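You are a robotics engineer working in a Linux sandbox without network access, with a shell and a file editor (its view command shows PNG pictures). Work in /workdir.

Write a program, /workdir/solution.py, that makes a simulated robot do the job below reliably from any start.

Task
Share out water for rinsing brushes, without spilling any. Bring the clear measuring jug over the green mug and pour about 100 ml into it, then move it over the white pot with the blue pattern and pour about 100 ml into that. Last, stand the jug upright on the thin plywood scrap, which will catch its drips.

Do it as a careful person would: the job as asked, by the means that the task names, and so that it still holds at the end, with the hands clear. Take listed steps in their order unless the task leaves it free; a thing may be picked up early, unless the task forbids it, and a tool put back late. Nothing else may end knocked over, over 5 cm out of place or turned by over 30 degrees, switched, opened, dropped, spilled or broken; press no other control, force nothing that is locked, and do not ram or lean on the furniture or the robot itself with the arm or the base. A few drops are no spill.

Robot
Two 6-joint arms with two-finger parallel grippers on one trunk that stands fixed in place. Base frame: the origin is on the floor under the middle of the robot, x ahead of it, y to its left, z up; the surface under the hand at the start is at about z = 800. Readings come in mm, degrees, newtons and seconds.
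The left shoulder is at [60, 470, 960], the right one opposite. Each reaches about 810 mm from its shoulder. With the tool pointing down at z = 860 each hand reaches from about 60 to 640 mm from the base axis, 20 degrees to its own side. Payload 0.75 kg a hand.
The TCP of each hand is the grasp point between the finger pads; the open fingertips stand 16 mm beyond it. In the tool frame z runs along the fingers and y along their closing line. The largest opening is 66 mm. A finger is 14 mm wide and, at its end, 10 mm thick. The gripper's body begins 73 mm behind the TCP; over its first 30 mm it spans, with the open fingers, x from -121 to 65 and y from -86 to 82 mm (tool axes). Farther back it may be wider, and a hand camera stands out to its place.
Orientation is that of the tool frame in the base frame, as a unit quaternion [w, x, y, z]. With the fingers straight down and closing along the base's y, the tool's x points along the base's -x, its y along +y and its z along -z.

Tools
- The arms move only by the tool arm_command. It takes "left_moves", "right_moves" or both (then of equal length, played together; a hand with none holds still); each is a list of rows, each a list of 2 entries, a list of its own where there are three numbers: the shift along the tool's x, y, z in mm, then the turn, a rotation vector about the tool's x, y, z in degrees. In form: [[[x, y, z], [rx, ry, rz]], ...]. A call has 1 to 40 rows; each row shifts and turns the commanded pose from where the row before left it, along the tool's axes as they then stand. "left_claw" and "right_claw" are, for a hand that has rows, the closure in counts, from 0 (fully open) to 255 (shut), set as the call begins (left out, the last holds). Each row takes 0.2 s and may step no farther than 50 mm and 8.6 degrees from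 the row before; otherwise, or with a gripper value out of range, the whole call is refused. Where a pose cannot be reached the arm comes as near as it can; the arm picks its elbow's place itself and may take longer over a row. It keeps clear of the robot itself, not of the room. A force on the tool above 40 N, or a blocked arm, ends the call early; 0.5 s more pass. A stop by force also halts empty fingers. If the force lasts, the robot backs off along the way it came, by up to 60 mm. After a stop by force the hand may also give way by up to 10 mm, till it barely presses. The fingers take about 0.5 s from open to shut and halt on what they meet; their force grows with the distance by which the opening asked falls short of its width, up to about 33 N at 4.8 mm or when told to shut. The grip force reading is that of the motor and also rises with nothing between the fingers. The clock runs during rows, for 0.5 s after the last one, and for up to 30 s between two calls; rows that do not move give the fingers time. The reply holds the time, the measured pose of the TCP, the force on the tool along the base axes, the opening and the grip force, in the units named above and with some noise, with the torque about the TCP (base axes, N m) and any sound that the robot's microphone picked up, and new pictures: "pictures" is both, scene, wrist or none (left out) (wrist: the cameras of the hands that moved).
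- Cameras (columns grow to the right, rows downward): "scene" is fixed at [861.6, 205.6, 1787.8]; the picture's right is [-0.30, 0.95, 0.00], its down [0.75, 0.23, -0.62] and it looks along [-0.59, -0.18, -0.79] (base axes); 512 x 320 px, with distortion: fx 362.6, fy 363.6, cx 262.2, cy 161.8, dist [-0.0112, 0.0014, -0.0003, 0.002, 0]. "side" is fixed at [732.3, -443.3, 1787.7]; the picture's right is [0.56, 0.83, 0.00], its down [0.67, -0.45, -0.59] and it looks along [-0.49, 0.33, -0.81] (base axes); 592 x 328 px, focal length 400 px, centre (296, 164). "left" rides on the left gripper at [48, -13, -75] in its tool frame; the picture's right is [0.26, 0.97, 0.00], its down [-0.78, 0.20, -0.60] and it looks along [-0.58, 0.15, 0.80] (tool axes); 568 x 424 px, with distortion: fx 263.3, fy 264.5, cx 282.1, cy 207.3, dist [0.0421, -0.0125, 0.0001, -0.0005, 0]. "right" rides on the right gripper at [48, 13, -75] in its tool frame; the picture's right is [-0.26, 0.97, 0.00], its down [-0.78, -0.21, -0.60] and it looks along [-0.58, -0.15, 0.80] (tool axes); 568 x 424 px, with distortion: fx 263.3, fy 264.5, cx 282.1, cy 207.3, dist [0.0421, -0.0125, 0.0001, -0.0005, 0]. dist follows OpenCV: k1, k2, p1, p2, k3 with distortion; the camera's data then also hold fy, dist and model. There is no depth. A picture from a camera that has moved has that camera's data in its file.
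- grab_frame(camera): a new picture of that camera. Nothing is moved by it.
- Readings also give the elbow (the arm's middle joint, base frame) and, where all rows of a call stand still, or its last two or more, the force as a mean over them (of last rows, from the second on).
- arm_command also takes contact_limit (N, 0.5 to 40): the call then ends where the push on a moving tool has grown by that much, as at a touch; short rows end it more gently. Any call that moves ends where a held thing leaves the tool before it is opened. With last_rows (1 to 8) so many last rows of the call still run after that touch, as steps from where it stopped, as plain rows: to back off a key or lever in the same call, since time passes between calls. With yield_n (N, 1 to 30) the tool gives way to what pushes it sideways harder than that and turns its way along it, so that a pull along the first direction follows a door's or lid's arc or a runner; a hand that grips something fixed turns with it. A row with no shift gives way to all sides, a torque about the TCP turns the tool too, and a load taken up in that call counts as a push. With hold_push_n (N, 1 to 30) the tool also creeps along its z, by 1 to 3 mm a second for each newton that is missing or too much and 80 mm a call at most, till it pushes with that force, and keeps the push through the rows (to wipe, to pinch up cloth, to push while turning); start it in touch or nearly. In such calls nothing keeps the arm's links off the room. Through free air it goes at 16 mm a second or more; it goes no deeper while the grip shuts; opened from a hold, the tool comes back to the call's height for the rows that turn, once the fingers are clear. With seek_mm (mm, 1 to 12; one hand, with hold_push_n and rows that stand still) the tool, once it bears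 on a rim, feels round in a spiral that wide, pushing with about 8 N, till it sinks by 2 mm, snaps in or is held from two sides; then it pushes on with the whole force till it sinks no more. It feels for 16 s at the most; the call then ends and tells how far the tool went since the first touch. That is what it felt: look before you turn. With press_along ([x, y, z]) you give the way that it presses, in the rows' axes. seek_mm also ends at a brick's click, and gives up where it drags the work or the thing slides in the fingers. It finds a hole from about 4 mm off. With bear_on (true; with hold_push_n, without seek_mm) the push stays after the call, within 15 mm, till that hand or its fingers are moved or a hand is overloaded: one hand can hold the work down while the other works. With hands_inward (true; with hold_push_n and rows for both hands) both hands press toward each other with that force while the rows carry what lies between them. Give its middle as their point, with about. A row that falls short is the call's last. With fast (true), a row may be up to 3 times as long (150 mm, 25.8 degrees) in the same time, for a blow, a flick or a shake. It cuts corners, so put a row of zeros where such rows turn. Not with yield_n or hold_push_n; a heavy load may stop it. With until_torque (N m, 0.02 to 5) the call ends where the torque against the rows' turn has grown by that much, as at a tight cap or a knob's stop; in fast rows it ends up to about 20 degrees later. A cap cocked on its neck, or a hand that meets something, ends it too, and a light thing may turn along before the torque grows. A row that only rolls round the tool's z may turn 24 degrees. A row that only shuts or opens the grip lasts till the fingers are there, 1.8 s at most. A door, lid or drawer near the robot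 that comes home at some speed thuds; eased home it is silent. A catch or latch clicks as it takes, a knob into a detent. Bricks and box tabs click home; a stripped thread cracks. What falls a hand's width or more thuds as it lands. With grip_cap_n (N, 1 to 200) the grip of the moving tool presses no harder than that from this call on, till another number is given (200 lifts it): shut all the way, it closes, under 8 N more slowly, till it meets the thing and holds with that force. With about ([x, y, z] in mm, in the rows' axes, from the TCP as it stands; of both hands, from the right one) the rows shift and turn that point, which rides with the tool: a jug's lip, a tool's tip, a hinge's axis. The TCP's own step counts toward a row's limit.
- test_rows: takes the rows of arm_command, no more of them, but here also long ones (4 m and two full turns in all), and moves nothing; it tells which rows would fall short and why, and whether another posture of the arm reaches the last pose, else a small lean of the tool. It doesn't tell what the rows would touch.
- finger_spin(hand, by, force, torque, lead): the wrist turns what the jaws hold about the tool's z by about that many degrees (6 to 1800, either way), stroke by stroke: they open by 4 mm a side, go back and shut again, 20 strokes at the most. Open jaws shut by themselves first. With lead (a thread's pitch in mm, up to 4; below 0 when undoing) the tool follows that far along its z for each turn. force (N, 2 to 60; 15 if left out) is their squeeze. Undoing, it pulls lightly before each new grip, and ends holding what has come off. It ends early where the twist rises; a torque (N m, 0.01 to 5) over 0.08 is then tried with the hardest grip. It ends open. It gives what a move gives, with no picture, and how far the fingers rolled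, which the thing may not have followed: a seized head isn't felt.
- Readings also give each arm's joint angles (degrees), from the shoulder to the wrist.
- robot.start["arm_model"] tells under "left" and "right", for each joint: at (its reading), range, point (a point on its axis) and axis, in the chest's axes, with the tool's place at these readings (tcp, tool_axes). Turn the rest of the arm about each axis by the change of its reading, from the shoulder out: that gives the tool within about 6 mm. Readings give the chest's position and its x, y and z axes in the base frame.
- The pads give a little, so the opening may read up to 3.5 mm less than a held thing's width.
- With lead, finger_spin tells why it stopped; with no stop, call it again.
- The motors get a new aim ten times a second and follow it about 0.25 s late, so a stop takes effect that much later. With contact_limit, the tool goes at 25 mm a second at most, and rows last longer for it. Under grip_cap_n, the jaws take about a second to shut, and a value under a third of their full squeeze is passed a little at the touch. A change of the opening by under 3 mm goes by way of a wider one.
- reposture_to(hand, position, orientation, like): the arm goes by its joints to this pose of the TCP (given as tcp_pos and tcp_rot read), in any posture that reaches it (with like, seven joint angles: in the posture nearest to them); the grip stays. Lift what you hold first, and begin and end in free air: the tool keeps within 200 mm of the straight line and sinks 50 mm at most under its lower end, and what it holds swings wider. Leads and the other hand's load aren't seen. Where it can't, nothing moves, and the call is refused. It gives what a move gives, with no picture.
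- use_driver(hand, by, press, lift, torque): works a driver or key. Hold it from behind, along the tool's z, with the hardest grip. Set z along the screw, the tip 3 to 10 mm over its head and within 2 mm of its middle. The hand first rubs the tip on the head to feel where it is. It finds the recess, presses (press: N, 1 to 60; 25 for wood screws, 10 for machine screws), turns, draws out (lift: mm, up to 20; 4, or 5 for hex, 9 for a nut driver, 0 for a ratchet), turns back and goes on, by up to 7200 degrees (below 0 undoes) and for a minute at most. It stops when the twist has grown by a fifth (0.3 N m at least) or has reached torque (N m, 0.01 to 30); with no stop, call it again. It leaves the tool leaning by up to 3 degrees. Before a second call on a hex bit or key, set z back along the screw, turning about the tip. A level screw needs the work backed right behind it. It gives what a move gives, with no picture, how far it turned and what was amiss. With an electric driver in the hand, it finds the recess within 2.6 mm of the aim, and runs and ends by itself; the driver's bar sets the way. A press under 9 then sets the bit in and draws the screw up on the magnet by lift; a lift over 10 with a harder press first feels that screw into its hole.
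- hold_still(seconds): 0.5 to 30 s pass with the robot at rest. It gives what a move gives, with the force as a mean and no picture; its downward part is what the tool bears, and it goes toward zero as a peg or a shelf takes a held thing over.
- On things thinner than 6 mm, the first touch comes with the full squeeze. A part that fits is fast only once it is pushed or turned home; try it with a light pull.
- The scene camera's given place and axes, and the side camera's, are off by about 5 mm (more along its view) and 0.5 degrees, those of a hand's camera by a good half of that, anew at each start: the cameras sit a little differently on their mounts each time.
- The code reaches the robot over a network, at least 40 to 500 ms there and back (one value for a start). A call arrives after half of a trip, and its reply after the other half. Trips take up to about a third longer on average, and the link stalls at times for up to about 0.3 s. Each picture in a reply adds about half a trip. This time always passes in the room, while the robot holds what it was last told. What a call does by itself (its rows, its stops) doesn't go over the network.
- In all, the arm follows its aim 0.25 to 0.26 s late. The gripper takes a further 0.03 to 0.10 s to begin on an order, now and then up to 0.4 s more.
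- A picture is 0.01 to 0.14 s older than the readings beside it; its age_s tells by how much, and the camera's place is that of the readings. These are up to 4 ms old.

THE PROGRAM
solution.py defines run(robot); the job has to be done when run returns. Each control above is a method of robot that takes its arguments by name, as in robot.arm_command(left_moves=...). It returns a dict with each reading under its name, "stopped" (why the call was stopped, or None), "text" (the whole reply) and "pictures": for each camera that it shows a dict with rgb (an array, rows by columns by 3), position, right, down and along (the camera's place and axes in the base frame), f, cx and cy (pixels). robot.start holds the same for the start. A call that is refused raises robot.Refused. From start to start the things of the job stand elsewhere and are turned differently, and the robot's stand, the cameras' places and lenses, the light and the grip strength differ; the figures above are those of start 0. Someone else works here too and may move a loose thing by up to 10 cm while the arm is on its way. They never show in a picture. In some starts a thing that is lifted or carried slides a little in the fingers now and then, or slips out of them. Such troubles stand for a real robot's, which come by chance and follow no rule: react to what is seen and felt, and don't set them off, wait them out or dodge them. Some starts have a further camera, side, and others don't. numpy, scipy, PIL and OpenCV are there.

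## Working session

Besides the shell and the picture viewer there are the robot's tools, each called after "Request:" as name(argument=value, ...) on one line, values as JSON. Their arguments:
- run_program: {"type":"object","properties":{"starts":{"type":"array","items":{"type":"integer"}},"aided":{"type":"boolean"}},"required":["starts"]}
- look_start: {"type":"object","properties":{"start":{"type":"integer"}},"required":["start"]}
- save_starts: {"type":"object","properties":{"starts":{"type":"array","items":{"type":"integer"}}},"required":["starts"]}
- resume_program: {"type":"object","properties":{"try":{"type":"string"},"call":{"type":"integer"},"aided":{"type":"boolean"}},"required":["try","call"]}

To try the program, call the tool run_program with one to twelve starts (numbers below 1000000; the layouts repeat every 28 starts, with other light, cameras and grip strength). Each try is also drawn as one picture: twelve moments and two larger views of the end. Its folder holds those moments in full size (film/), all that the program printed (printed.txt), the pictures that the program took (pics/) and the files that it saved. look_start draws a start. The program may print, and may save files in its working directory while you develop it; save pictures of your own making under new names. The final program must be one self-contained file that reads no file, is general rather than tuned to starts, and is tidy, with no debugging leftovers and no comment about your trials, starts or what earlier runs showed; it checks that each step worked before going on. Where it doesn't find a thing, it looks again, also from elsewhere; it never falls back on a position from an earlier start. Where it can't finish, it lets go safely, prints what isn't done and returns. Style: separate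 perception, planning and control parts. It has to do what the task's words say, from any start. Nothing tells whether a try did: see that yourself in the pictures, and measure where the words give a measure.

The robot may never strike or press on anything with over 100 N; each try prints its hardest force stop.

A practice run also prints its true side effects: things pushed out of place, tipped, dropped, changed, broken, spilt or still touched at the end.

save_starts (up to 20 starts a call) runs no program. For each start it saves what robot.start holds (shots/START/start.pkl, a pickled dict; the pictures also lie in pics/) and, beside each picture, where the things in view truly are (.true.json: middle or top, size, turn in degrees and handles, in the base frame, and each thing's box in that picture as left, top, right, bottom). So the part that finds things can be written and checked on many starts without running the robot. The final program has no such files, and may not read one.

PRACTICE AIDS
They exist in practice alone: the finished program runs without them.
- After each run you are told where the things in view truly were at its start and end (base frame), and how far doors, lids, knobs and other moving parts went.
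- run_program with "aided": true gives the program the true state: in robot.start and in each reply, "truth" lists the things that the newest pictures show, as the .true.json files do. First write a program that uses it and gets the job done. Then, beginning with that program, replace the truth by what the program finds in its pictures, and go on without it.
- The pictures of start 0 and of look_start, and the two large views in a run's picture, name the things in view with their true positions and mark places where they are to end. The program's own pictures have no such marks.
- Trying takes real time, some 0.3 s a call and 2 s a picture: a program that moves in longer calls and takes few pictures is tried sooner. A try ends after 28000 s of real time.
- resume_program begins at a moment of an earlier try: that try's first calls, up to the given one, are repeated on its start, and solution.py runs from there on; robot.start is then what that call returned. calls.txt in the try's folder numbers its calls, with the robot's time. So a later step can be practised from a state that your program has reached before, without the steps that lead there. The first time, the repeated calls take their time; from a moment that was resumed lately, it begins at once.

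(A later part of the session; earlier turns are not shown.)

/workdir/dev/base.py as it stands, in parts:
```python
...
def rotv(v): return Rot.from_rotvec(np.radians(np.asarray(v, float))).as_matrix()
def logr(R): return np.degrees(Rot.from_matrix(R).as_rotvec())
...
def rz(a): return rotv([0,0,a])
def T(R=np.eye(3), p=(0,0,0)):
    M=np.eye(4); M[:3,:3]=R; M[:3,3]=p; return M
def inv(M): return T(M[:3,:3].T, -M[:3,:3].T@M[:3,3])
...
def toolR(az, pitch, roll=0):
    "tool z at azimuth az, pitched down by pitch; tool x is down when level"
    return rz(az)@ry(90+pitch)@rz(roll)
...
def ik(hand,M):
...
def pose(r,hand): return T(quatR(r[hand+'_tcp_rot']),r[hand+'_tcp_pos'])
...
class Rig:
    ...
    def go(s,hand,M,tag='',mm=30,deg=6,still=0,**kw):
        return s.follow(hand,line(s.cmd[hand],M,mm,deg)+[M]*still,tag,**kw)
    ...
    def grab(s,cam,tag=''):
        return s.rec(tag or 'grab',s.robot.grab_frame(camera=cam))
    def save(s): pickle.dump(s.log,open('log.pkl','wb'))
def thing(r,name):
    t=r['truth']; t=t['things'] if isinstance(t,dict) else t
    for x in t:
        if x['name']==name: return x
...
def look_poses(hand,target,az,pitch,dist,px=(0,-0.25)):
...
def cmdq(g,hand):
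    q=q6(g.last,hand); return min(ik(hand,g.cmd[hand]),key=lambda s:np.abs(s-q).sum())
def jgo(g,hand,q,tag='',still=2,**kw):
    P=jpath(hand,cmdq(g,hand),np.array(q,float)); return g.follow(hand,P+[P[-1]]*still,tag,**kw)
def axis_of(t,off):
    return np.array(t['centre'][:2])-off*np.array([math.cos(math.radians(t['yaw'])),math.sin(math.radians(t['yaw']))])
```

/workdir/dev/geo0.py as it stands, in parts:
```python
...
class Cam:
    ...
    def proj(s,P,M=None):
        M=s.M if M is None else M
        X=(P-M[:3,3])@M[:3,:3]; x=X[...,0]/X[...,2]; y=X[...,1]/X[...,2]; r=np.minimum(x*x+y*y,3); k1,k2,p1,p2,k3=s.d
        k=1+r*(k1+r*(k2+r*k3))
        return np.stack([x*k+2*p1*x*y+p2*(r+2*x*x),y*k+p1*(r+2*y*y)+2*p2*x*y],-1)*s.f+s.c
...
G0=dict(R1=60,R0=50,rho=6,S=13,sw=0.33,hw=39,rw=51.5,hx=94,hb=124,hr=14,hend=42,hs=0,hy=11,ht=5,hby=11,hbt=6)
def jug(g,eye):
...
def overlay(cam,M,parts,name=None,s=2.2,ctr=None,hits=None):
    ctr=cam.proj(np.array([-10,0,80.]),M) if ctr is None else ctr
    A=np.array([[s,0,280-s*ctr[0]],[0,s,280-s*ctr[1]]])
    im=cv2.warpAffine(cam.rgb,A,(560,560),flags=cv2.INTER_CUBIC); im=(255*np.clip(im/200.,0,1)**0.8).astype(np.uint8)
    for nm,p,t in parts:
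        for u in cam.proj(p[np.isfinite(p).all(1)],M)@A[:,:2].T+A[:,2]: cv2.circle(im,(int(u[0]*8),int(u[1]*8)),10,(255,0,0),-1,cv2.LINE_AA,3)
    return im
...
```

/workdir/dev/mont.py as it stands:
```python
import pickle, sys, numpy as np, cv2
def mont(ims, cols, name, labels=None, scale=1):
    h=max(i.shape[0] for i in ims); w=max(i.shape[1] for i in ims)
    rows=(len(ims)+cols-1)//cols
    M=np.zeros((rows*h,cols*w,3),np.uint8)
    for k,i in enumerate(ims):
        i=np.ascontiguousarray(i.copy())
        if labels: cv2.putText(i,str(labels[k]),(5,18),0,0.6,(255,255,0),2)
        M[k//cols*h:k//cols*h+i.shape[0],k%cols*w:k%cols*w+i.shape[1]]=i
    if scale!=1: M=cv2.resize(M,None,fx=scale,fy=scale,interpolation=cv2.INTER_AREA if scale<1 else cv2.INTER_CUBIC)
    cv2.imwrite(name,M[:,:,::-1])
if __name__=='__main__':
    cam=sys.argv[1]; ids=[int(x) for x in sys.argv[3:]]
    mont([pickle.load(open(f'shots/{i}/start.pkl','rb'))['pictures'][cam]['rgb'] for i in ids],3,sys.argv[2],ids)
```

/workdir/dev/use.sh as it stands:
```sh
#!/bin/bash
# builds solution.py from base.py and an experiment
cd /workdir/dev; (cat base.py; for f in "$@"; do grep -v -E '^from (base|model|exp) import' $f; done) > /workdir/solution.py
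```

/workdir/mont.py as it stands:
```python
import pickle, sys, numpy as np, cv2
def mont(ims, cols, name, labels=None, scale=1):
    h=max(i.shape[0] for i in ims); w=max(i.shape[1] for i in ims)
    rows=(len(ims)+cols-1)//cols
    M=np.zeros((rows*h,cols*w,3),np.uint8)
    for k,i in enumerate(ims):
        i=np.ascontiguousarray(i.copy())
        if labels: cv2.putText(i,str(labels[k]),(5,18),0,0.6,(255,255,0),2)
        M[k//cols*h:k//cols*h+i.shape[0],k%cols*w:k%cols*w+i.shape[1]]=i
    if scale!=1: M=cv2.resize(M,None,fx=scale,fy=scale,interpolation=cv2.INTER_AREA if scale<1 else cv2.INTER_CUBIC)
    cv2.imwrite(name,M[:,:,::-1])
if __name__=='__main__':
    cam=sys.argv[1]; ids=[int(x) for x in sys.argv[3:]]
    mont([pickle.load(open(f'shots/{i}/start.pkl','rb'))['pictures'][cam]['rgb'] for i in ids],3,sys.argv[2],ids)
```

View /workdir/tmp/a.png

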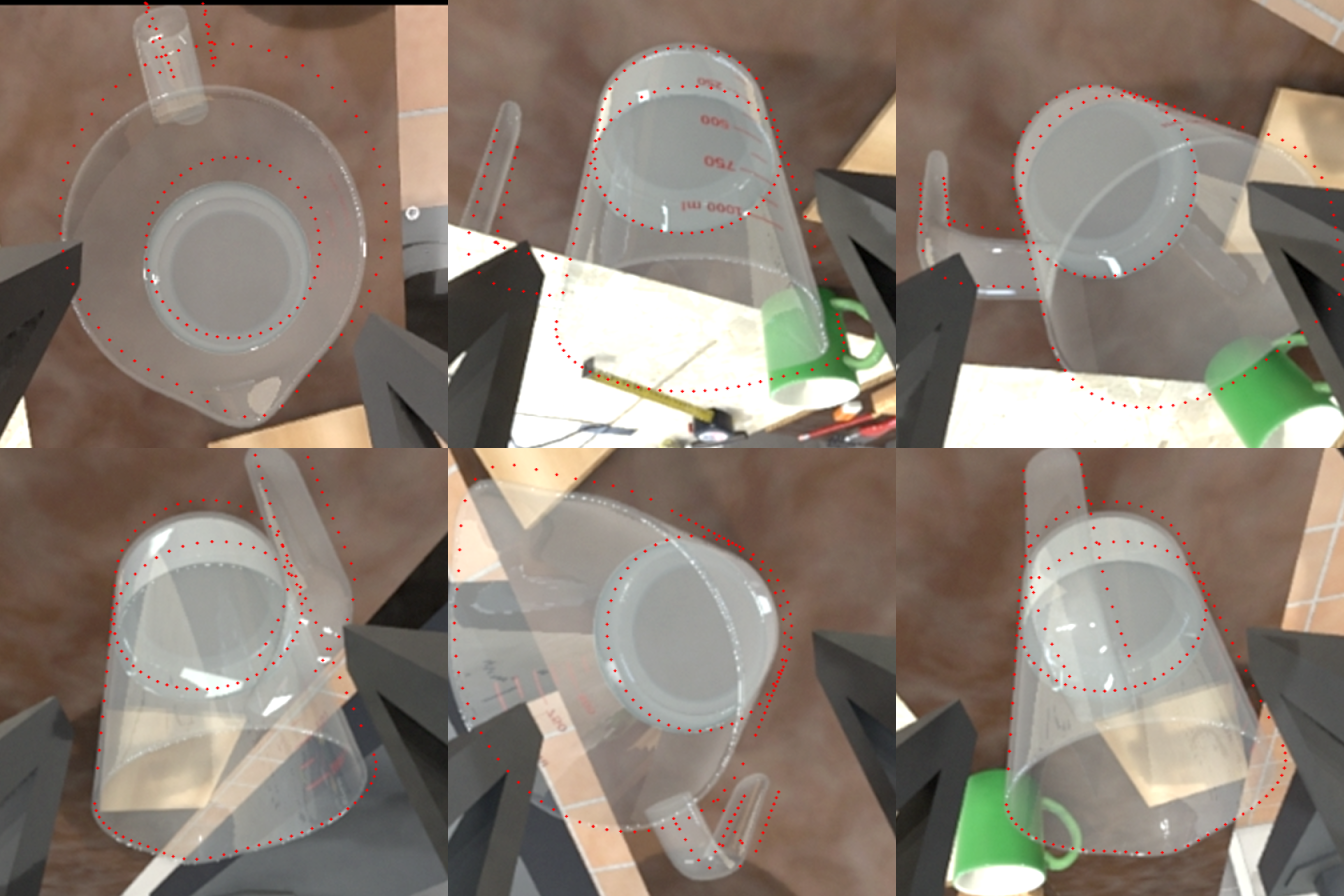

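```bash
cd /workdir/dev; cat > geo1.py <<'E'
from geo0 import *
def feat(rgb):
    im=rgb.astype(np.float32); return cv2.GaussianBlur(im[...,2]-0.55*im[...,0],(0,0),0.7)
def flat(parts):
    return np.vstack([p for n,p,t in parts]),np.vstack([t for n,p,t in parts]),np.concatenate([[n]*len(p) for n,p,t in parts])
def img_pts(cam,M,P,D,names):
    u=cam.proj(P,M); t=cam.proj(P+0.5*D,M)-u; t/=np.linalg.norm(t,axis=1)[:,None]+1e-9
    n=np.stack([-t[:,1],t[:,0]],-1)
    # inward normal
    c=np.where((names=='handle')[:,None],0,np.stack([0*P[:,2],0*P[:,2],np.where(names=='rimfar',100,np.where(names=='foot',30,P[:,2]))],-1))
    h=names=='handle'
    if h.any():
        Ph=P[h]; m=len(Ph)//2; mid=(Ph[:m]+Ph[m:])/2; c[h]=np.vstack([mid,mid])
    n*=np.sign(((cam.proj(c,M)-u)*n).sum(1))[:,None]
    return u,n,t
def profile(F,u,n,t,K,step=.5):
    s=np.arange(-K-1,K+1.01,step); acc=0
    for o in(-1.5,0,1.5):
        q=u[:,None]+n[:,None]*s[None,:,None]+o*t[:,None]
        acc=acc+cv2.remap(F,np.nan_to_num(q[...,0],nan=-9).astype(np.float32),np.nan_to_num(q[...,1],nan=-9).astype(np.float32),cv2.INTER_LINEAR,borderMode=cv2.BORDER_REPLICATE)/3
    return s[2:-2],acc[:,4:]-acc[:,:-4]
def match(F,u,n,t,sig):
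    s,d=profile(F,u,n,t,max(3,int(3*sig)))
    pk=np.zeros_like(d,bool); pk[:,1:-1]=(d[:,1:-1]>d[:,:-2])&(d[:,1:-1]>=d[:,2:])
    sc=np.where(pk,np.tanh(np.maximum(d-1,0)/4)*np.exp(-.5*(s/sig/1.5)**2),0); i=np.clip(sc.argmax(1),1,len(s)-2); r=np.arange(len(u))
    a,b,c=d[r,i-1],d[r,i],d[r,i+1]; off=s[i]+.5*np.clip(.5*(a-c)/(a-2*b+c-1e-9),-1,1)
    w=sc[r,i]*np.isfinite(u).all(1)*(u[:,0]>2)*(u[:,1]>2)*(u[:,0]<F.shape[1]-3)*(u[:,1]<F.shape[0]-3)
    return off,np.nan_to_num(w)
def delta(x): return T(rotv(x[:3]),x[3:6])
def coarse(cam,F,M,g):
    best=(-1e9,)
    gx=cv2.Sobel(cv2.GaussianBlur(F,(0,0),1),cv2.CV_32F,1,0)/4; gy=cv2.Sobel(cv2.GaussianBlur(F,(0,0),1),cv2.CV_32F,0,1)/4
    m=np.hypot(gx,gy)+2; gx/=m; gy/=m
    for dz in(-16,-8,0,8,16):
      for roll in (-4,0,4):
        M1=M@delta([0,0,roll,0,0,dz]); P,D,N=flat(jug(g,M1[:3,3])); u,n,t=img_pts(cam,M1,P,D,N); ok=np.isfinite(u).all(1)&np.isfinite(n).all(1); u=u[ok];n=n[ok]
        s=np.arange(-24,25); X=np.clip(np.round(u[:,0]).astype(int)[:,None,None]+s[None,None,:],0,F.shape[1]-1); Y=np.clip(np.round(u[:,1]).astype(int)[:,None,None]+s[None,:,None],0,F.shape[0]-1)
        sc=(np.maximum(gx[Y,X]*n[:,0,None,None]+gy[Y,X]*n[:,1,None,None],0)**2).sum(0); iy,ix=np.unravel_index(sc.argmax(),sc.shape)
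        if sc.max()>best[0]: best=(sc.max(),M1@delta([np.degrees(s[iy]/263),-np.degrees(s[ix]/263),0,0,0,0]))
    return best[1]
if __name__=='__main__':
    views=[]
    for run in ('004_start18','003_start9'):
        log=pickle.load(open(f'/workdir/runs/{run}/log.pkl','rb'))
        j=thing(log[0][2],'measuring jug'); J=T(rz(j['yaw']+180),[*axis_of(j,14),800])
        for k,(tag,cmd,r) in enumerate(log):
            if tag.startswith('look'):
                c=list(r['pictures'])[0]; cam=Cam(r['pictures'][c]); M=inv(J)@cam.M; F=feat(cam.rgb)
                views.append(dict(cam=cam,M0=M,F=F,M=coarse(cam,F,M,G0),k=k))
    g=dict(G0); free=['R0','rho','S','sw','hw','rw','hx','hb','hr','hs','hy','ht','hby','hbt']
    for it,sig in enumerate([3,3,2,2,1.5,1.5,1,1,1,.8,.8,.8]):
        for v in views:
            P,D,N=flat(jug(g,v['M'][:3,3])); u,n,t=img_pts(v['cam'],v['M'],P,D,N); off,w=match(v['F'],u,n,t,sig)
            v.update(tg=u+n*off[:,None],n=n,w=w,N=N,off=off)
        def res(v,g,x):
            M=v['M']@delta(x); P,D,N=flat(jug(g,M[:3,3])); r=np.nan_to_num(((v['cam'].proj(P,M)-v['tg'])*v['n']).sum(1))*np.sqrt(v['w'])/max(sig/2,.4)
            E=inv(v['M0'])@M
            return np.r_[r,logr(E[:3,:3])/3,E[:3,3]/6]
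        nf=len(free); H=np.zeros((nf+6*len(views),)*2); b=np.zeros(len(H))
        for i,v in enumerate(views):
            r=res(v,g,np.zeros(6)); Jm=[(res(v,{**g,k:g[k]+.01},np.zeros(6))-r)/.01 for k in free]+[(res(v,g,e*.01)-r)/.01 for e in np.eye(6)]
            Jm=np.array(Jm).T; Jm[np.abs(Jm).max(1)>300]=0; W=1/(1+(r/1.5)**2); W[-6:]=1; idx=np.r_[:nf,nf+6*i:nf+6*i+6]
            H[np.ix_(idx,idx)]+=Jm.T@(W[:,None]*Jm); b[idx]+=Jm.T@(W*r)
        H[:nf,:nf]+=np.eye(nf)*(1e6 if it<2 else .1)
        x=-np.linalg.solve(H,b)
        for k,d in zip(free,x): g[k]+=d
        for i,v in enumerate(views): v['M']=v['M']@delta(x[nf+6*i:nf+6*i+6])
    print({k:round(float(x),2) for k,x in g.items()})
    for v in views:
        E=v['M']@inv(v['M0']); print(v['k'],'rot',np.round(logr(E[:3,:3]),1),'dp',np.round(v['M'][:3,3]-v['M0'][:3,3],1),'good',int(((np.abs(v['off'])<.7)&(v['w']>.3)).sum()))
    pickle.dump((g,[(v['k'],v['M']) for v in views]),open('geo1.pkl','wb'))
    mont([overlay(v['cam'],v['M'],jug(g,v['M'][:3,3])) for v in [views[i] for i in (9,2,1,7,6,8)]],3,'/workdir/tmp/a.png',scale=.9)
E
time python3 geo1.py
```

```text
{'R1': 60.0, 'R0': 50.0, 'rho': -1.48, 'S': 11.68, 'sw': 0.3, 'hw': 38.21, 'rw': 52.37, 'hx': 95.27, 'hb': 130.42, 'hr': 19.04, 'hend': 42.0, 'hs': 2.1, 'hy': 11.4, 'ht': 5.64, 'hby': 11.15, 'hbt': 6.0}
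2 rot [-0.6  0.8 -0.1] dp [4.7 0.3 4.1] good 109
3 rot [-0.7  0.9 -0. ] dp [2.3 3.7 1.6] good 85
4 rot [0.7 1.2 3.5] dp [-4.7 -2.8  8.8] good 89
5 rot [0.3 0.  0.2] dp [ 4.5 -0.6  4.9] good 78
6 rot [-0.5 -0.8  0.3] dp [ 2.1 -0.9  3.9] good 75
7 rot [-0.9 -0.3  0.5] dp [ 1.7 -1.8  5.7] good 113
8 rot [-1.2  0.6 -0.8] dp [-0.8 -3.1  3.9] good 110
9 rot [-0.6  1.2  1.4] dp [-2.6 -3.   4.1] good 99
10 rot [-0.8  1.6 -0.1] dp [-1.6  5.1  5.7] good 99
12 rot [ 0.   1.7 -1. ] dp [-1.2  5.6  9.2] good 134
13 rot [-0.3  2.1 -0.7] dp [ 3.3  7.4 -0.5] good 88
14 rot [ 1.2  0.2 -4.9] dp [ 8.6 -2.1  3.5] good 85
15 rot [ 1.4  0.6 -1.3] dp [-1.   8.1  2.6] good 73
16 rot [-0.6  1.  -0.4] dp [1.2 2.8 5.5] good 95
5 rot [-2.2 -4.2  1.1] dp [-2.4  8.7 -9.8] good 104
6 rot [-1.  -4.6  0. ] dp [ 4.4 10.3 -6.8] good 104
7 rot [ 2.1 -2.7  1.8] dp [10.6  7.5  3.6] good 55
8 rot [5.  0.6 2.7] dp [-0.6  7.8 17.1] good 38
9 rot [ 0.7 -4.6  1.1] dp [-0.6  9.3  1.1] good 103
10 rot [ 0.9 -5.2  1.9] dp [-9.9  2.1  4.6] good 82
11 rot [-0.5 -3.9  1.4] dp [ 5.1 13.5 -0.7] good 84
12 rot [-2.2 -3.5  1.3] dp [ 3.5 13.3  0.4] good 84
13 rot [-0.8 -3.5  1.1] dp [ 4.8 14.4  0.8] good 80
real	0m19.579s
user	0m17.968s
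sys	0m1.681s
```

View /workdir/tmp/a.png

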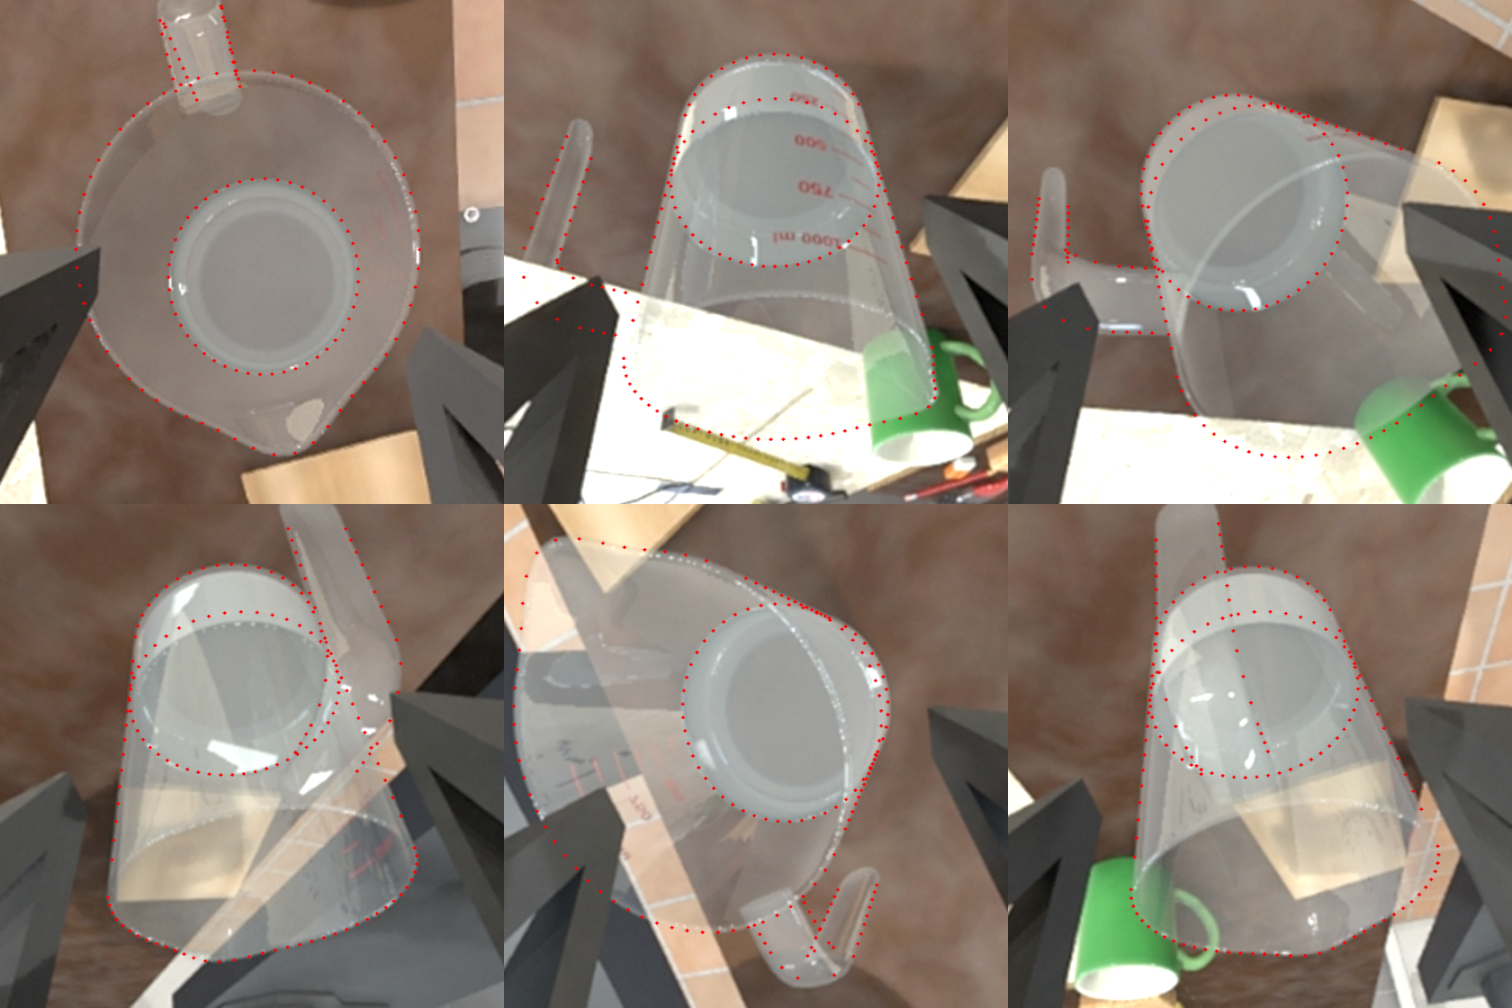

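```bash
cd /workdir/dev; cat > e3.py <<'E'
from base import *
def run(robot):
    g=Rig(robot)
    jgo(g,'left',[0,-30,95,0,100,0],'park')
    def to(H,M,tag,**kw):
        q0=cmdq(g,H); q=min(ik(H,M),key=lambda s:np.abs(s-q0).sum()); return jgo(g,H,q,tag,**kw)
    to('right',T(toolR(90,90),[300,-100,1010]),'r')
    c2=look_poses('left',[300,-100,1090],-90,0,330,(0,-0.2)); 
    M,q=min(c2,key=lambda m:abs(m[1][3])+abs(m[1][5])); jgo(g,'left',q,'look',pictures='wrist')
    to('right',T(toolR(90,90),[300,-100,1010]),'r',right_claw=128); g.grab('left')
    to('right',T(toolR(0,90),[300,-100,1010]),'r',right_claw=255); g.grab('left')
    to('right',T(toolR(180,90),[300,-100,1010]),'r',right_claw=170); g.grab('left')
    to('right',T(toolR(-85,90),[300,-100,1010]),'r',right_claw=255,pictures='wrist'); g.grab('left')
    g.save()
E
./use.sh e3.py
```

```text
(no output)
```

Request:
run_program(starts=[18], aided=true)

```text
start 18: the program ran to its end; ended at 38 s after 12 calls; force stops 0; side effects: none; picture: runs/005_start18/film.png
truly, at the start (base frame, mm): measuring jug middle [370.0, -92.0, 872.0], turned -82.0 degrees; mug middle [486.0, 133.0, 847.0], turned 161.0 degrees; flower pot middle [338.0, -432.0, 863.0], turned 71.0 degrees; plywood scrap middle [322.0, 118.0, 803.0], turned -80.0 degrees
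truly, at the end (base frame, mm): measuring jug middle [370.0, -92.0, 872.0], turned -82.0 degrees; mug middle [486.0, 133.0, 847.0], turned 161.0 degrees; flower pot middle [338.0, -432.0, 863.0], turned 71.0 degrees; plywood scrap middle [322.0, 118.0, 803.0], turned -80.0 degrees
park           t=4.0 cmd [ 285.6  470.  1183.6] err [ 2.3  1.7 -2.2] rot [ 1.1  0.6 -0.4] q [ -1.7 -29.3  94.8   1.5 100.1  -1.1] F [8.2, -1.3, 10.8] w 66.0 gf 0.0
r              t=8.0 cmd [ 300. -100. 1010.] err [-1.3 -3.5  0.7] rot [-0.2  0.4  0.5] q [ 57.   16.   78.1  -0.1  86.4 -32.5] F [-8.9, -14.6, -4.1] w 66.0 gf 0.1
look           t=13.5 cmd [ 304.5  141.2 1077.6] err [-0.1  1.6  6.1] rot [-0.1  0.7  0.5] q [ 28.3  13.5 128.5 119.1  98.4  -1.4] F [2.4, 0.0, 5.6] w 66.0 gf 0.1
r              t=15.5 cmd [ 300. -100. 1010.] err [-0.6 -1.9  1.7] rot [ 0.   0.2 -0. ] q [ 57.   16.1  77.8  -0.1  86.3 -33. ] F [-7.3, -10.7, -3.8] w 33.1 gf 0.1
r              t=19.9 cmd [ 300. -100. 1010.] err [-0.4 -1.1  0.7] rot [ 0.3  0.  -0.2] q [57.1 16.3 77.7 -0.1 86.2 56.9] F [-3.2, -6.8, -1.0] w 0.1 gf 26.3
r              t=27.3 cmd [ 300. -100. 1010.] err [ 0.  -0.4  0.3] rot [-0.2  0.1  0.3] q [  57.1   16.4   77.6   -0.2   86.1 -122.6] F [1.0, 0.8, 3.0] w 22.1 gf 0.0
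r              t=37.7 cmd [ 300. -100. 1010.] err [-0.3 -0.5 -0.3] rot [ 0.  -0.3 -0.4] q [ 57.1  16.5  77.7  -0.2  86.1 141.7] F [0.4, 0.5, 1.6] w 0.0 gf 25.7
```

```bash
cd /workdir/dev; cat > s3.py <<'E'
from geo0 import *
log=pickle.load(open('/workdir/runs/005_start18/log.pkl','rb'))
ims=[]
for k,(tag,cmd,r) in enumerate(log):
    if 'left_tcp_pos' in r: last=r
    if k and 'left' in r.get('pictures',{}):
        cam=Cam(r['pictures']['left']); M=pose(last,'right')
        # resample on the vertical plane y=-100, 2.2 px per mm
        X,Z=np.meshgrid(np.arange(420,160,-1/2.2),np.arange(1250,980,-1/2.2))
        u=cam.proj(np.stack([X,0*X-100,Z],-1)).astype(np.float32)
        im=cv2.remap(cam.rgb,u[...,0],u[...,1],cv2.INTER_CUBIC); im=(255*np.clip(im/130.,0,1)**0.7).astype(np.uint8)
        for x in range(-120,121,20):
            for z in range(-20,240,20): cv2.circle(im,(int((120-x)*2.2),int((240-z)*2.2)),1 if x and z else 2,(255,0,0),-1)
        ims.append(im)
ims.append(log[-2][2]['pictures']['right']['rgb'])
mont(ims,3,'/workdir/tmp/a.png',scale=.9)
E
python3 s3.py
```

```text
(no output)
```

View /workdir/tmp/a.png

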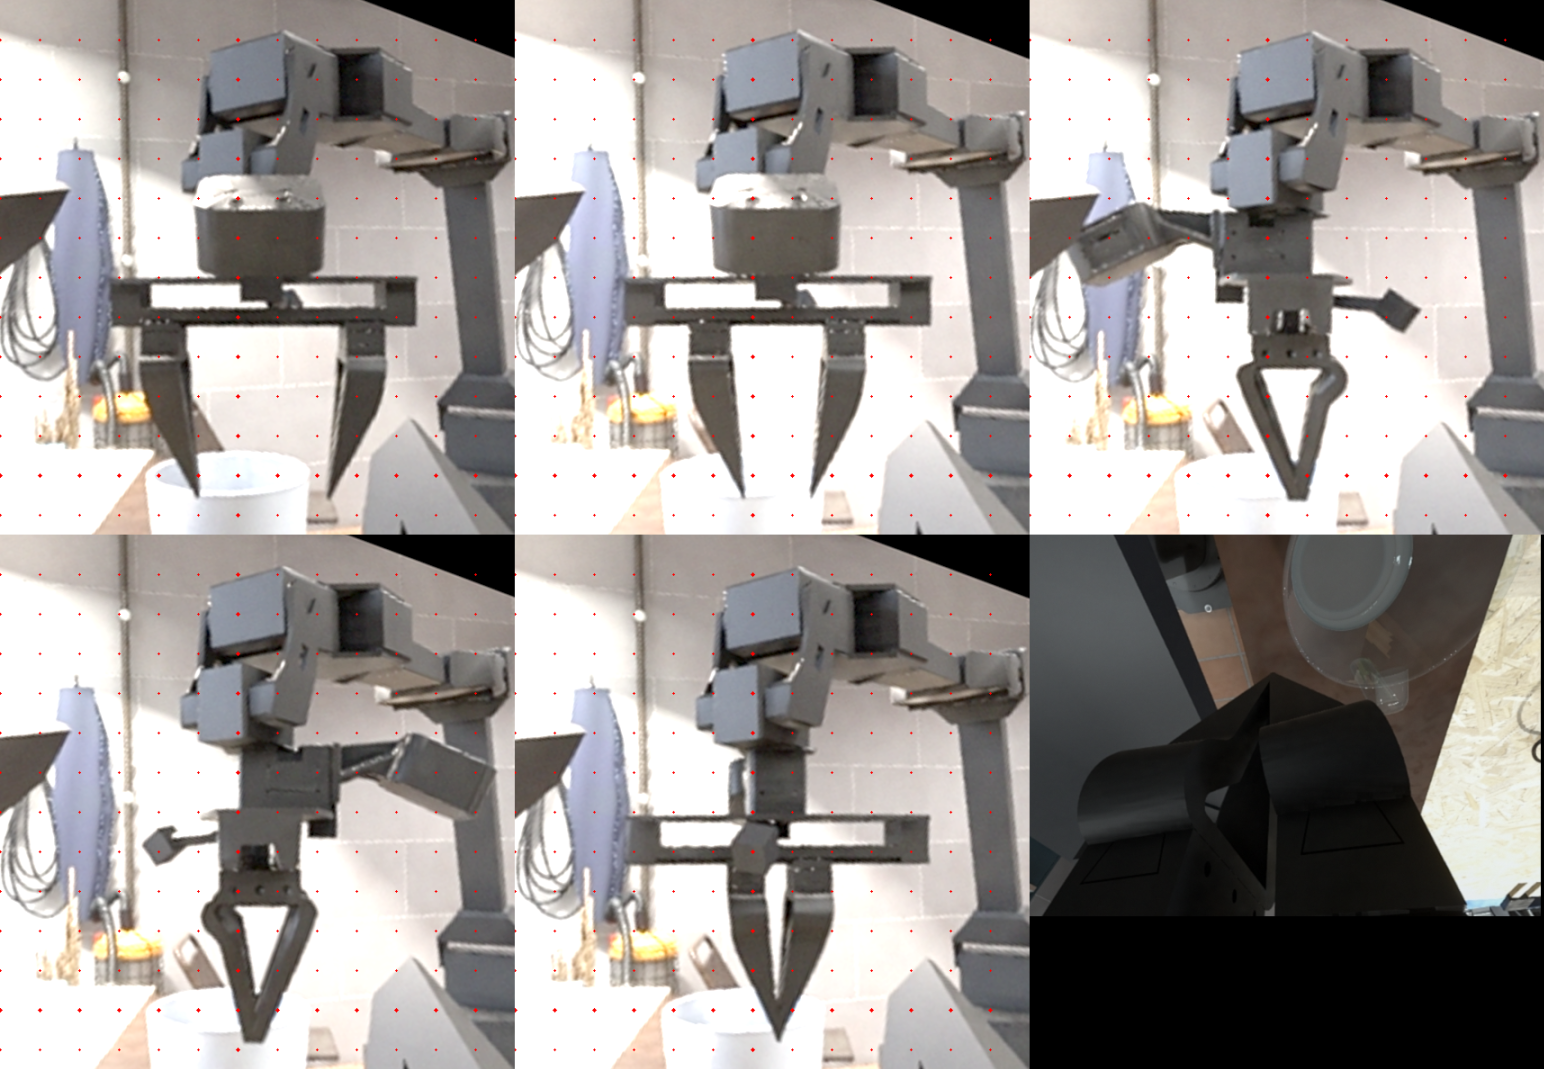

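```bash
cd /workdir/dev; cat > exp.py <<'E'
from base import *
def jugT(t): return T(rz(t['yaw']+180),[*axis_of(t,14),800])
def sgrasp(side,psi,z=90,deep=0):
    "side=+1: tool points toward the jug's +y"
    R=toolR(90*side,psi); return T(R,np.array([-94.5,0,z])+R[:,2]*deep)
def bgrasp(phi,z,x=-94.5,roll=0,deep=0):
    R=toolR(0,phi,roll); return T(R,np.array([x,0,z])+R[:,2]*deep)
def claw(w): return int(round(255*(1-w/66.2)))
def to(g,H,M,tag,**kw):
    q0=cmdq(g,H); q=min(ik(H,M),key=lambda s:np.abs(s-q0).sum()); return jgo(g,H,q,tag,**kw)
def settle(g,H,M,tag,n=2,**kw):
    for k in range(n):
        C=g.cmd[H].copy(); C[:3,3]+=0.8*(M[:3,3]-pose(g.last,H)[:3,3]); r=g.go(H,C,tag,still=1,**kw)
    return r
def show(r,H,G=None):
    t=thing(r,'measuring jug')
    if t is None: print('    jug not seen'); return
    print('    JUG',{k:v for k,v in t.items() if k not in('name','size')})
    if G is not None:
        J=pose(r,H)@inv(G); print('    exp',np.round((J@[-14,0,72.5,1])[:3]),'tilt',round(math.degrees(math.acos(J[2,2])),1),'handle',np.round((J@[-94.5,0,80,1])[:3]),'moment',r[H+'_moment'])
def trial(g,H,G,w,r):
    J=jugT(thing(r,'measuring jug')); M=J@G; pre=M@T(p=[0,0,-70])
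    to(g,H,T(p=[0,0,150])@pre,'above',**{H+'_claw':claw(w)})
    g.go(H,pre,'pre',still=1); settle(g,H,pre,'pre',1); r=g.go(H,g.cmd[H],'pre',pictures='wrist')
    r=g.go(H,g.cmd[H]@T(p=[0,0,70]),'in',mm=10,still=1); settle(g,H,M,'in',1,pictures='both'); show(g.last,H,G)
    r=g.go(H,g.cmd[H],'close',still=4,pictures='both',**{H+'_claw':255}); show(r,H,G)
    M0=g.cmd[H].copy()
    r=g.go(H,T(p=[0,0,80])@M0,'lift',mm=10,still=2,pictures='both'); show(r,H,G)
    r=g.go(H,g.cmd[H],'wait',still=25,pictures='scene'); show(r,H,G)
    M1=T(p=[0,0,150])@M0
    for a in (0,25,50,25,0):
        r=g.go(H,T(p=M1[:3,3])@T(rotv(J[:3,1]*a)@M1[:3,:3]),f'tilt{a}',deg=3,mm=15,still=2,pictures='scene'); show(r,H,G)
    r=g.go(H,T(p=[0,0,8])@M0,'down',mm=10,still=2,pictures='scene'); show(r,H,G)
    r=g.go(H,M0,'down',mm=4,still=2,pictures='scene'); show(r,H,G)
    r=g.go(H,M0,'open',still=3,**{H+'_claw':claw(w)})
    r=g.go(H,M0@T(p=[0,0,-70]),'out',mm=10,pictures='scene'); show(r,H,G)
    g.go(H,T(p=[0,0,150])@g.cmd[H],'up')
    return r
E
cat > e4.py <<'E'
from exp import *
def run(robot):
    g=Rig(robot)
    jgo(g,'left',[0,-30,95,0,100,0],'park')
    r=robot.start
    r=trial(g,'right',sgrasp(-1,35,90,3),40,r)
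    r=trial(g,'right',bgrasp(88,112),55,r)
    r=trial(g,'right',bgrasp(45,100),55,r)
    g.save()
E
./use.sh exp.py e4.py; python3 - <<'E'
import sys; sys.path.insert(0,'/workdir/dev')
from exp import *
J=T(rz(98),[368,-78,800])
for G in (sgrasp(-1,35,90,3),bgrasp(88,112),bgrasp(45,100)):
    M=J@G
    for a in (0,25,50):
        M1=T(p=[0,0,150])@M
        print(np.round(ik('right',M)[0]),np.round(ik('right',T(p=M1[:3,3])@T(rotv(J[:3,1]*a)@M1[:3,:3]))[0]))
E
```

```text
[ 60.  14. 127. -93.  40. 130.] [ 60.  -4. 115. -62.  47.  88.]
[ 60.  14. 127. -93.  40. 130.] [ 64.   4. 108. -65.  65.  72.]
[ 60.  14. 127. -93.  40. 130.] [ 68.  12. 103. -71.  79.  58.]
[ 42.  19.  92.   2.  67. -57.] [ 42.  15.  70.   2.  94. -56.]
[ 42.  19.  92.   2.  67. -57.] [ 50.  27.  54. -18. 114. -53.]
[ 42.  19.  92.   2.  67. -57.] [ 56.  41.  40. -41. 131. -61.]
[  25.   17.  113.   58.   53. -111.] [ 25.   4.  98.  46.  69. -87.]
[  25.   17.  113.   58.   53. -111.] [ 35.   8.  84.  18.  79. -65.]
[  25.   17.  113.   58.   53. -111.] [ 45.  18.  68.  -4.  97. -54.]
```

```bash
cd /workdir/dev; sed -i 's/for a in (0,25,50,25,0):/for a in (0,38,0):/' exp.py; ./use.sh exp.py e4.py
```

```text
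(no output)
```

Request:
run_program(starts=[18], aided=true)

```text
start 18: the program ran to its end; ended at 146 s after 52 calls; force stops 0; side effects: none; picture: runs/006_start18/film.png
truly, at the start (base frame, mm): measuring jug middle [370.0, -92.0, 872.0], turned -82.0 degrees; mug middle [486.0, 133.0, 847.0], turned 161.0 degrees; flower pot middle [338.0, -432.0, 863.0], turned 71.0 degrees; plywood scrap middle [322.0, 118.0, 803.0], turned -80.0 degrees
truly, at the end (base frame, mm): measuring jug middle [396.0, -89.0, 872.0], turned -82.0 degrees; mug middle [486.0, 133.0, 847.0], turned 161.0 degrees; flower pot middle [338.0, -432.0, 863.0], turned 71.0 degrees; plywood scrap middle [322.0, 118.0, 803.0], turned -80.0 degrees
truly, parts that move: measuring tape hook slides from 0 (shut) to 50 (open) mm: 50 at the start, 50 to 50 on the way, 50 at the end; measuring tape slides from 0 (shut) to 50 (open) mm: 50 at the start, 50 to 50 on the way, 50 at the end; spray bottle trigger turns from 0 (shut) to 20 (open) degrees: -0 at the start, -0 to -0 on the way, -0 at the end
aw': -83.0, 'tilt': 10, 'foot_top_z': [897.0, 1073.0], 'handles': [[404.0, -171.0, 1006.0]]}
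    exp [392. -87. 997.] tilt 2.4 handle [ 403. -167. 1004.] moment [-0.15, -0.24, -0.26]
tilt38         t=128.9 cmd [ 404.8 -165.  1048.6] err [-1.4 -2.3 -5.2] rot [-0.4 -1.3 -0. ] q [ 38.2  16.9  71.    7.3  88.3 -59.8] F [-16.3, -13.6, -14.3] w 21.7 gf 33.3
    JUG {'centre': [401.0, -131.0, 970.0], 'yaw': -84.0, 'tilt': 47, 'foot_top_z': [856.0, 1084.0], 'handles': [[406.0, -180.0, 1033.0]]}
    exp [ 396. -120.  973.] tilt 36.7 handle [ 405. -179. 1027.] moment [0.19, -0.21, -0.01]
tilt0          t=132.9 cmd [ 404.8 -165.  1048.6] err [  2.3  -0.7 -19.9] rot [-1.7 -0.1  0.9] q [ 23.9  11.1  93.   47.   70.5 -88.2] F [17.8, 7.5, -2.1] w 21.7 gf 32.7
    JUG {'centre': [397.0, -94.0, 989.0], 'yaw': -82.0, 'tilt': 10, 'foot_top_z': [901.0, 1077.0], 'handles': [[407.0, -171.0, 1011.0]]}
    exp [ 394.  -86. 1001.] tilt 1.8 handle [ 406. -166. 1009.] moment [-0.57, -0.02, 0.13]
down           t=137.3 cmd [ 404.8 -165.   906.6] err [1.5 4.5 8.3] rot [ 0.5 -2.3 -0.7] q [  24.2   19.2  106.    58.4   55.5 -109.8] F [4.1, -1.0, 9.6] w 21.7 gf 33.8
    JUG {'centre': [395.0, -87.0, 880.0], 'yaw': -82.0, 'tilt': 7, 'foot_top_z': [796.0, 963.0], 'handles': [[405.0, -165.0, 897.0]]}
    exp [395. -80. 891.] tilt 2.4 handle [ 406. -160.  895.] moment [0.34, 0.32, 0.37]
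down           t=139.1 cmd [ 404.8 -165.   898.6] err [2.4 4.7 7.7] rot [ 0.7 -2.3 -0.2] q [  24.2   20.3  106.3   59.3   54.8 -110.8] F [3.9, -0.7, 8.2] w 21.7 gf 32.9
    JUG {'centre': [395.0, -84.0, 876.0], 'yaw': -82.0, 'tilt': 3, 'foot_top_z': [798.0, 954.0], 'handles': [[406.0, -164.0, 888.0]]}
    exp [397. -79. 882.] tilt 2.4 handle [ 407. -159.  886.] moment [0.34, 0.39, 0.26]
open           t=141.9 cmd [ 404.8 -165.   898.6] err [2.4 4.7 7.5] rot [ 0.6 -2.3 -0.4] q [  24.2   20.3  106.4   59.4   54.7 -111.1] F [0.3, 0.3, 0.7] w 54.7 gf 0.1
out            t=144.2 cmd [ 411.7 -214.   948.1] err [ -2.2   4.2 -13.9] rot [-0.8 -1.6  0.6] q [  17.4   15.5  107.1   54.    62.7 -109. ] F [7.5, 3.9, -5.2] w 54.7 gf 0.1
    JUG {'centre': [396.0, -89.0, 872.0], 'yaw': -82.0, 'tilt': 0, 'foot_top_z': [800.0, 945.0], 'handles': [[407.0, -169.0, 880.0]]}
    exp [ 398. -129.  909.] tilt 1.9 handle [ 409. -209.  914.] moment [0.02, -0.21, -0.28]
up             t=146.2 cmd [ 411.7 -214.  1098.1] err [ -0.1   0.3 -15.1] rot [-1.1 -1.6  1.1] q [ 16.7   6.7  89.2  46.9  80.8 -87.3] F [-2.1, 0.2, -8.6] w 54.7 gf 0.1
```

```bash
cd /workdir/dev; sed -E "s/'foot_top_z': \[[^]]*\], //; s/ q \[[^]]*\]//; s/ F \[[^]]*\]//; s/\.0([],])/\1/g" ../runs/006_start18/printed.txt | grep -v -E '^(pre|above|up|open)' | cut -c1-140 | head -78
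```

```text
park           t=4.0 cmd [ 285.6  470.  1183.6] err [ 2.3  1.7 -2.2] rot [ 1.1  0.6 -0.4] w 66.0 gf 0.0
in             t=14.2 cmd [ 382.6 -172.4  883.8] err [-2.  -2.7  1.2] rot [ 0.2  0.1 -0.1] w 40.1 gf 0.1
in             t=15.4 cmd [ 385.1 -169.4  886.4] err [-1.5 -2.9  0.5] rot [0.2 0.1 0.1] w 39.8 gf 0.0
    JUG {'centre': [378, -84, 873], 'yaw': -76, 'tilt': 0, 'handles': [[397, -162, 880]]}
    exp [370. -93. 871.] tilt 0.1 handle [ 381. -173.  879.] moment [-0.03, -0.16, 0.05]
close          t=17.7 cmd [ 385.1 -169.4  886.4] err [-1.4 -2.1  0.6] rot [ 0.1  0.1 -0.1] w 9.6 gf 33.1
    JUG {'centre': [379, -88, 873], 'yaw': -77, 'tilt': 0, 'handles': [[397, -166, 880]]}
    exp [370. -92. 871.] tilt 0.1 handle [ 381. -172.  879.] moment [0.04, -0.14, 0.08]
lift           t=20.9 cmd [ 385.1 -169.4  966.4] err [ -3.2  -3.1 -20.1] rot [ 1.1  1.9 -2.5] w 9.6 gf 33.1
    JUG {'centre': [385, -90, 917], 'yaw': -82, 'tilt': 11, 'handles': [[396, -167, 939]]}
    exp [367. -94. 927.] tilt 3.2 handle [ 379. -173.  938.] moment [-0.19, 0.11, 0.33]
wait           t=27.2 cmd [ 385.1 -169.4  966.4] err [ -2.4  -1.8 -17.3] rot [ 1.   1.6 -2.2] w 9.6 gf 33.1
    JUG {'centre': [386, -89, 921], 'yaw': -82, 'tilt': 10, 'handles': [[397, -166, 942]]}
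    exp [368. -93. 930.] tilt 2.8 handle [ 380. -172.  941.] moment [-0.21, 0.06, 0.3]
tilt0          t=29.6 cmd [ 385.1 -169.4 1036.4] err [ -1.6  -0.9 -21.2] rot [ 1.2  1.9 -2.4] w 9.6 gf 33.4
    JUG {'centre': [388, -88, 986], 'yaw': -82, 'tilt': 11, 'handles': [[399, -165, 1008]]}
    exp [369. -92. 996.] tilt 3.3 handle [ 381. -171. 1007.] moment [-0.19, -0.07, 0.28]
tilt38         t=33.6 cmd [ 385.1 -169.4 1036.4] err [-1.8 -2.5 -7. ] rot [-0.3  1.3 -0.9] w 9.6 gf 33.0
    JUG {'centre': [394, -121, 962], 'yaw': -82, 'tilt': 46, 'handles': [[400, -171, 1025]]}
    exp [ 372. -120.  967.] tilt 38.6 handle [ 381. -177. 1023.] moment [0.14, 0.29, 0.2]
tilt0          t=37.5 cmd [ 385.1 -169.4 1036.4] err [  0.3   2.2 -14.3] rot [ 1.1  1.5 -2.6] w 9.6 gf 32.1
    JUG {'centre': [390, -85, 993], 'yaw': -82, 'tilt': 11, 'handles': [[401, -162, 1015]]}
    exp [ 371.  -89. 1002.] tilt 3.2 handle [ 383. -168. 1014.] moment [-0.67, -0.02, -0.27]
down           t=41.9 cmd [ 385.1 -169.4  894.4] err [1.3 0.5 4.6] rot [-0.1 -0.3  0.5] w 9.1 gf 33.7
    JUG {'centre': [389, -85, 878], 'yaw': -82, 'tilt': 5, 'handles': [[400, -164, 892]]}
    exp [373. -89. 884.] tilt 0.6 handle [ 384. -169.  891.] moment [-0.02, -0.02, -0.26]
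down           t=43.7 cmd [ 385.1 -169.4  886.4] err [1.6 0.6 5.2] rot [-0.1 -0.3  1. ] w 9.7 gf 32.5
    JUG {'centre': [390, -84, 874], 'yaw': -82, 'tilt': 2, 'handles': [[401, -163, 884]]}
    exp [374. -89. 877.] tilt 0.9 handle [ 384. -169.  883.] moment [0.15, 0.2, -0.11]
out            t=48.9 cmd [ 328.3 -177.4  926.6] err [ 1.   0.8 -4.3] rot [ 0.3  0.3 -0.3] w 40.2 gf 0.0
    JUG {'centre': [391, -83, 872], 'yaw': -83, 'tilt': 0, 'handles': [[400, -163, 880]]}
    exp [316. -97. 906.] tilt 0.4 handle [ 327. -177.  914.] moment [0.18, 0.13, 0.31]
in             t=63.1 cmd [ 400.3 -164.   916.2] err [0.6 1.1 5.8] rot [ 0.3 -0.4  0.2] w 55.2 gf 0.1
in             t=64.4 cmd [ 400.2 -164.   908.2] err [1.3 1.4 4.9] rot [ 0.3 -0.4  0.2] w 55.2 gf 0.0
    JUG {'centre': [391, -83, 872], 'yaw': -83, 'tilt': 0, 'handles': [[400, -163, 880]]}
    exp [392. -82. 874.] tilt 0.5 handle [ 402. -162.  881.] moment [-0.27, 0.22, 0.04]
close          t=66.7 cmd [ 400.2 -164.   908.2] err [0.8 1.5 4.4] rot [ 0.2 -0.3 -0.2] w 22.0 gf 32.5
    JUG {'centre': [390, -83, 873], 'yaw': -82, 'tilt': 1, 'handles': [[402, -163, 880]]}
    exp [391. -82. 874.] tilt 0.4 handle [ 401. -162.  881.] moment [0.37, 0.46, 0.03]
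lift           t=69.8 cmd [ 400.2 -164.   988.2] err [ -1.4  -1.9 -24. ] rot [-2.6  1.8 -0. ] w 22.2 gf 32.6
    JUG {'centre': [388, -89, 920], 'yaw': -83, 'tilt': 4, 'handles': [[399, -168, 931]]}
    exp [387. -88. 922.] tilt 3.2 handle [ 397. -167.  932.] moment [-0.13, -0.33, 0]
wait           t=76.1 cmd [ 400.2 -164.   988.2] err [ -0.3  -1.6 -20.9] rot [-2.3  1.7 -0. ] w 22.2 gf 32.3
    JUG {'centre': [390, -89, 923], 'yaw': -83, 'tilt': 3, 'handles': [[400, -168, 934]]}
    exp [389. -87. 925.] tilt 2.8 handle [ 399. -167.  935.] moment [-0.24, -0.25, 0.03]
tilt0          t=78.5 cmd [ 400.2 -164.  1058.2] err [  1.7   0.6 -19. ] rot [-2.1  1.5  0.1] w 22.2 gf 33.1
    JUG {'centre': [393, -86, 995], 'yaw': -83, 'tilt': 3, 'handles': [[402, -165, 1006]]}
    exp [391. -85. 998.] tilt 2.6 handle [ 401. -164. 1007.] moment [-0.11, -0.31, 0.04]
tilt38         t=82.5 cmd [ 400.2 -164.  1058.2] err [ 0.3  0.3 -4.8] rot [-0.4 -1.7 -0.4] w 22.2 gf 32.9
    JUG {'centre': [397, -124, 974], 'yaw': -83, 'tilt': 38, 'handles': [[404, -183, 1029]]}
    exp [ 395. -123.  974.] tilt 36.3 handle [ 403. -183. 1028.] moment [0.11, -0.09, 0.14]
tilt0          t=86.5 cmd [ 400.2 -164.  1058.2] err [  1.8   0.3 -19.3] rot [-1.8  0.2  0.1] w 22.2 gf 32.6
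    JUG {'centre': [393, -86, 996], 'yaw': -83, 'tilt': 2, 'handles': [[402, -165, 1006]]}
    exp [391. -84. 999.] tilt 1.8 handle [ 401. -164. 1007.] moment [-0.73, 0.12, -0.02]
down           t=90.9 cmd [ 400.2 -164.   916.2] err [-0.1  0.8 -1.1] rot [ 0.2 -1.2 -0.1] w 22.2 gf 33.4
    JUG {'centre': [391, -85, 874], 'yaw': -83, 'tilt': 1, 'handles': [[401, -164, 882]]}
    exp [390. -82. 877.] tilt 1.3 handle [ 400. -163.  883.] moment [-0.77, 0.16, 0.09]
down           t=92.7 cmd [ 400.2 -164.   908.2] err [0.9 2.  5.3] rot [ 0.5 -1.7 -0.5] w 22.2 gf 32.5
    JUG {'centre': [391, -83, 873], 'yaw': -82, 'tilt': 1, 'handles': [[402, -163, 881]]}
    exp [391. -81. 876.] tilt 1.8 handle [ 401. -161.  882.] moment [-0.16, 0.88, 0.23]
out            t=97.8 cmd [ 400.5 -166.5  978.2] err [ -3.3   2.2 -17.3] rot [-1.6 -0.5 -0.2] w 55.3 gf 0.0
    JUG {'centre': [392, -83, 872], 'yaw': -82, 'tilt': 0, 'handles': [[403, -162, 880]]}
    exp [386. -84. 922.] tilt 1.7 handle [ 396. -164.  929.] moment [0.24, -0.27, 0]
in             t=109.5 cmd [ 402.6 -163.3  898.2] err [-2.1  2.7  1.4] rot [-0.2 -1.7 -0.1] w 55.3 gf 0.1
in             t=110.7 cmd [ 404.8 -165.   898.6] err [-4.   4.4 -0.7] rot [-0.4 -1.7 -0.1] w 55.3 gf 0.1
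    JUG {'centre': [392, -83, 872], 'yaw': -82, 'tilt': 0, 'handles': [[403, -162, 880]]}
    exp [389. -80. 873.] tilt 1.7 handle [ 401. -160.  878.] moment [-0.09, -0.08, -0.1]
close          t=113.1 cmd [ 404.8 -165.   898.6] err [-3.6  3.8 -0.8] rot [-0.4 -1.7 -0.2] w 21.7 gf 32.8
    JUG {'centre': [391, -83, 873], 'yaw': -84, 'tilt': 0, 'handles': [[400, -163, 880]]}
    exp [389. -81. 873.] tilt 1.7 handle [ 401. -161.  878.] moment [-0.38, -0.22, -0.2]
lift           t=116.2 cmd [ 404.8 -165.   978.6] err [ -4.    0.6 -23.2] rot [-1.8 -0.5  1.4] w 21.8 gf 32.6
    JUG {'centre': [390, -89, 924], 'yaw': -83, 'tilt': 5, 'handles': [[399, -168, 937]]}
    exp [388. -85. 929.] tilt 2.3 handle [ 400. -164.  935.] moment [-0.26, -0.28, -0.31]
wait           t=122.6 cmd [ 404.8 -165.   978.6] err [ -3.1   0.3 -20.4] rot [-1.6 -0.5  1.2] w 21.7 gf 32.5
    JUG {'centre': [391, -92, 921], 'yaw': -83, 'tilt': 9, 'handles': [[401, -169, 940]]}
    exp [389. -85. 931.] tilt 2.0 handle [ 401. -165.  938.] moment [-0.27, -0.19, -0.23]
tilt0          t=125.0 cmd [ 404.8 -165.  1048.6] err [ -0.6  -1.7 -24.5] rot [-1.8 -0.4  1.5] w 21.7 gf 32.5
    JUG {'centre': [394, -94, 985], 'yaw': -83, 'tilt': 10, 'handles': [[404, -171, 1006]]}
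```

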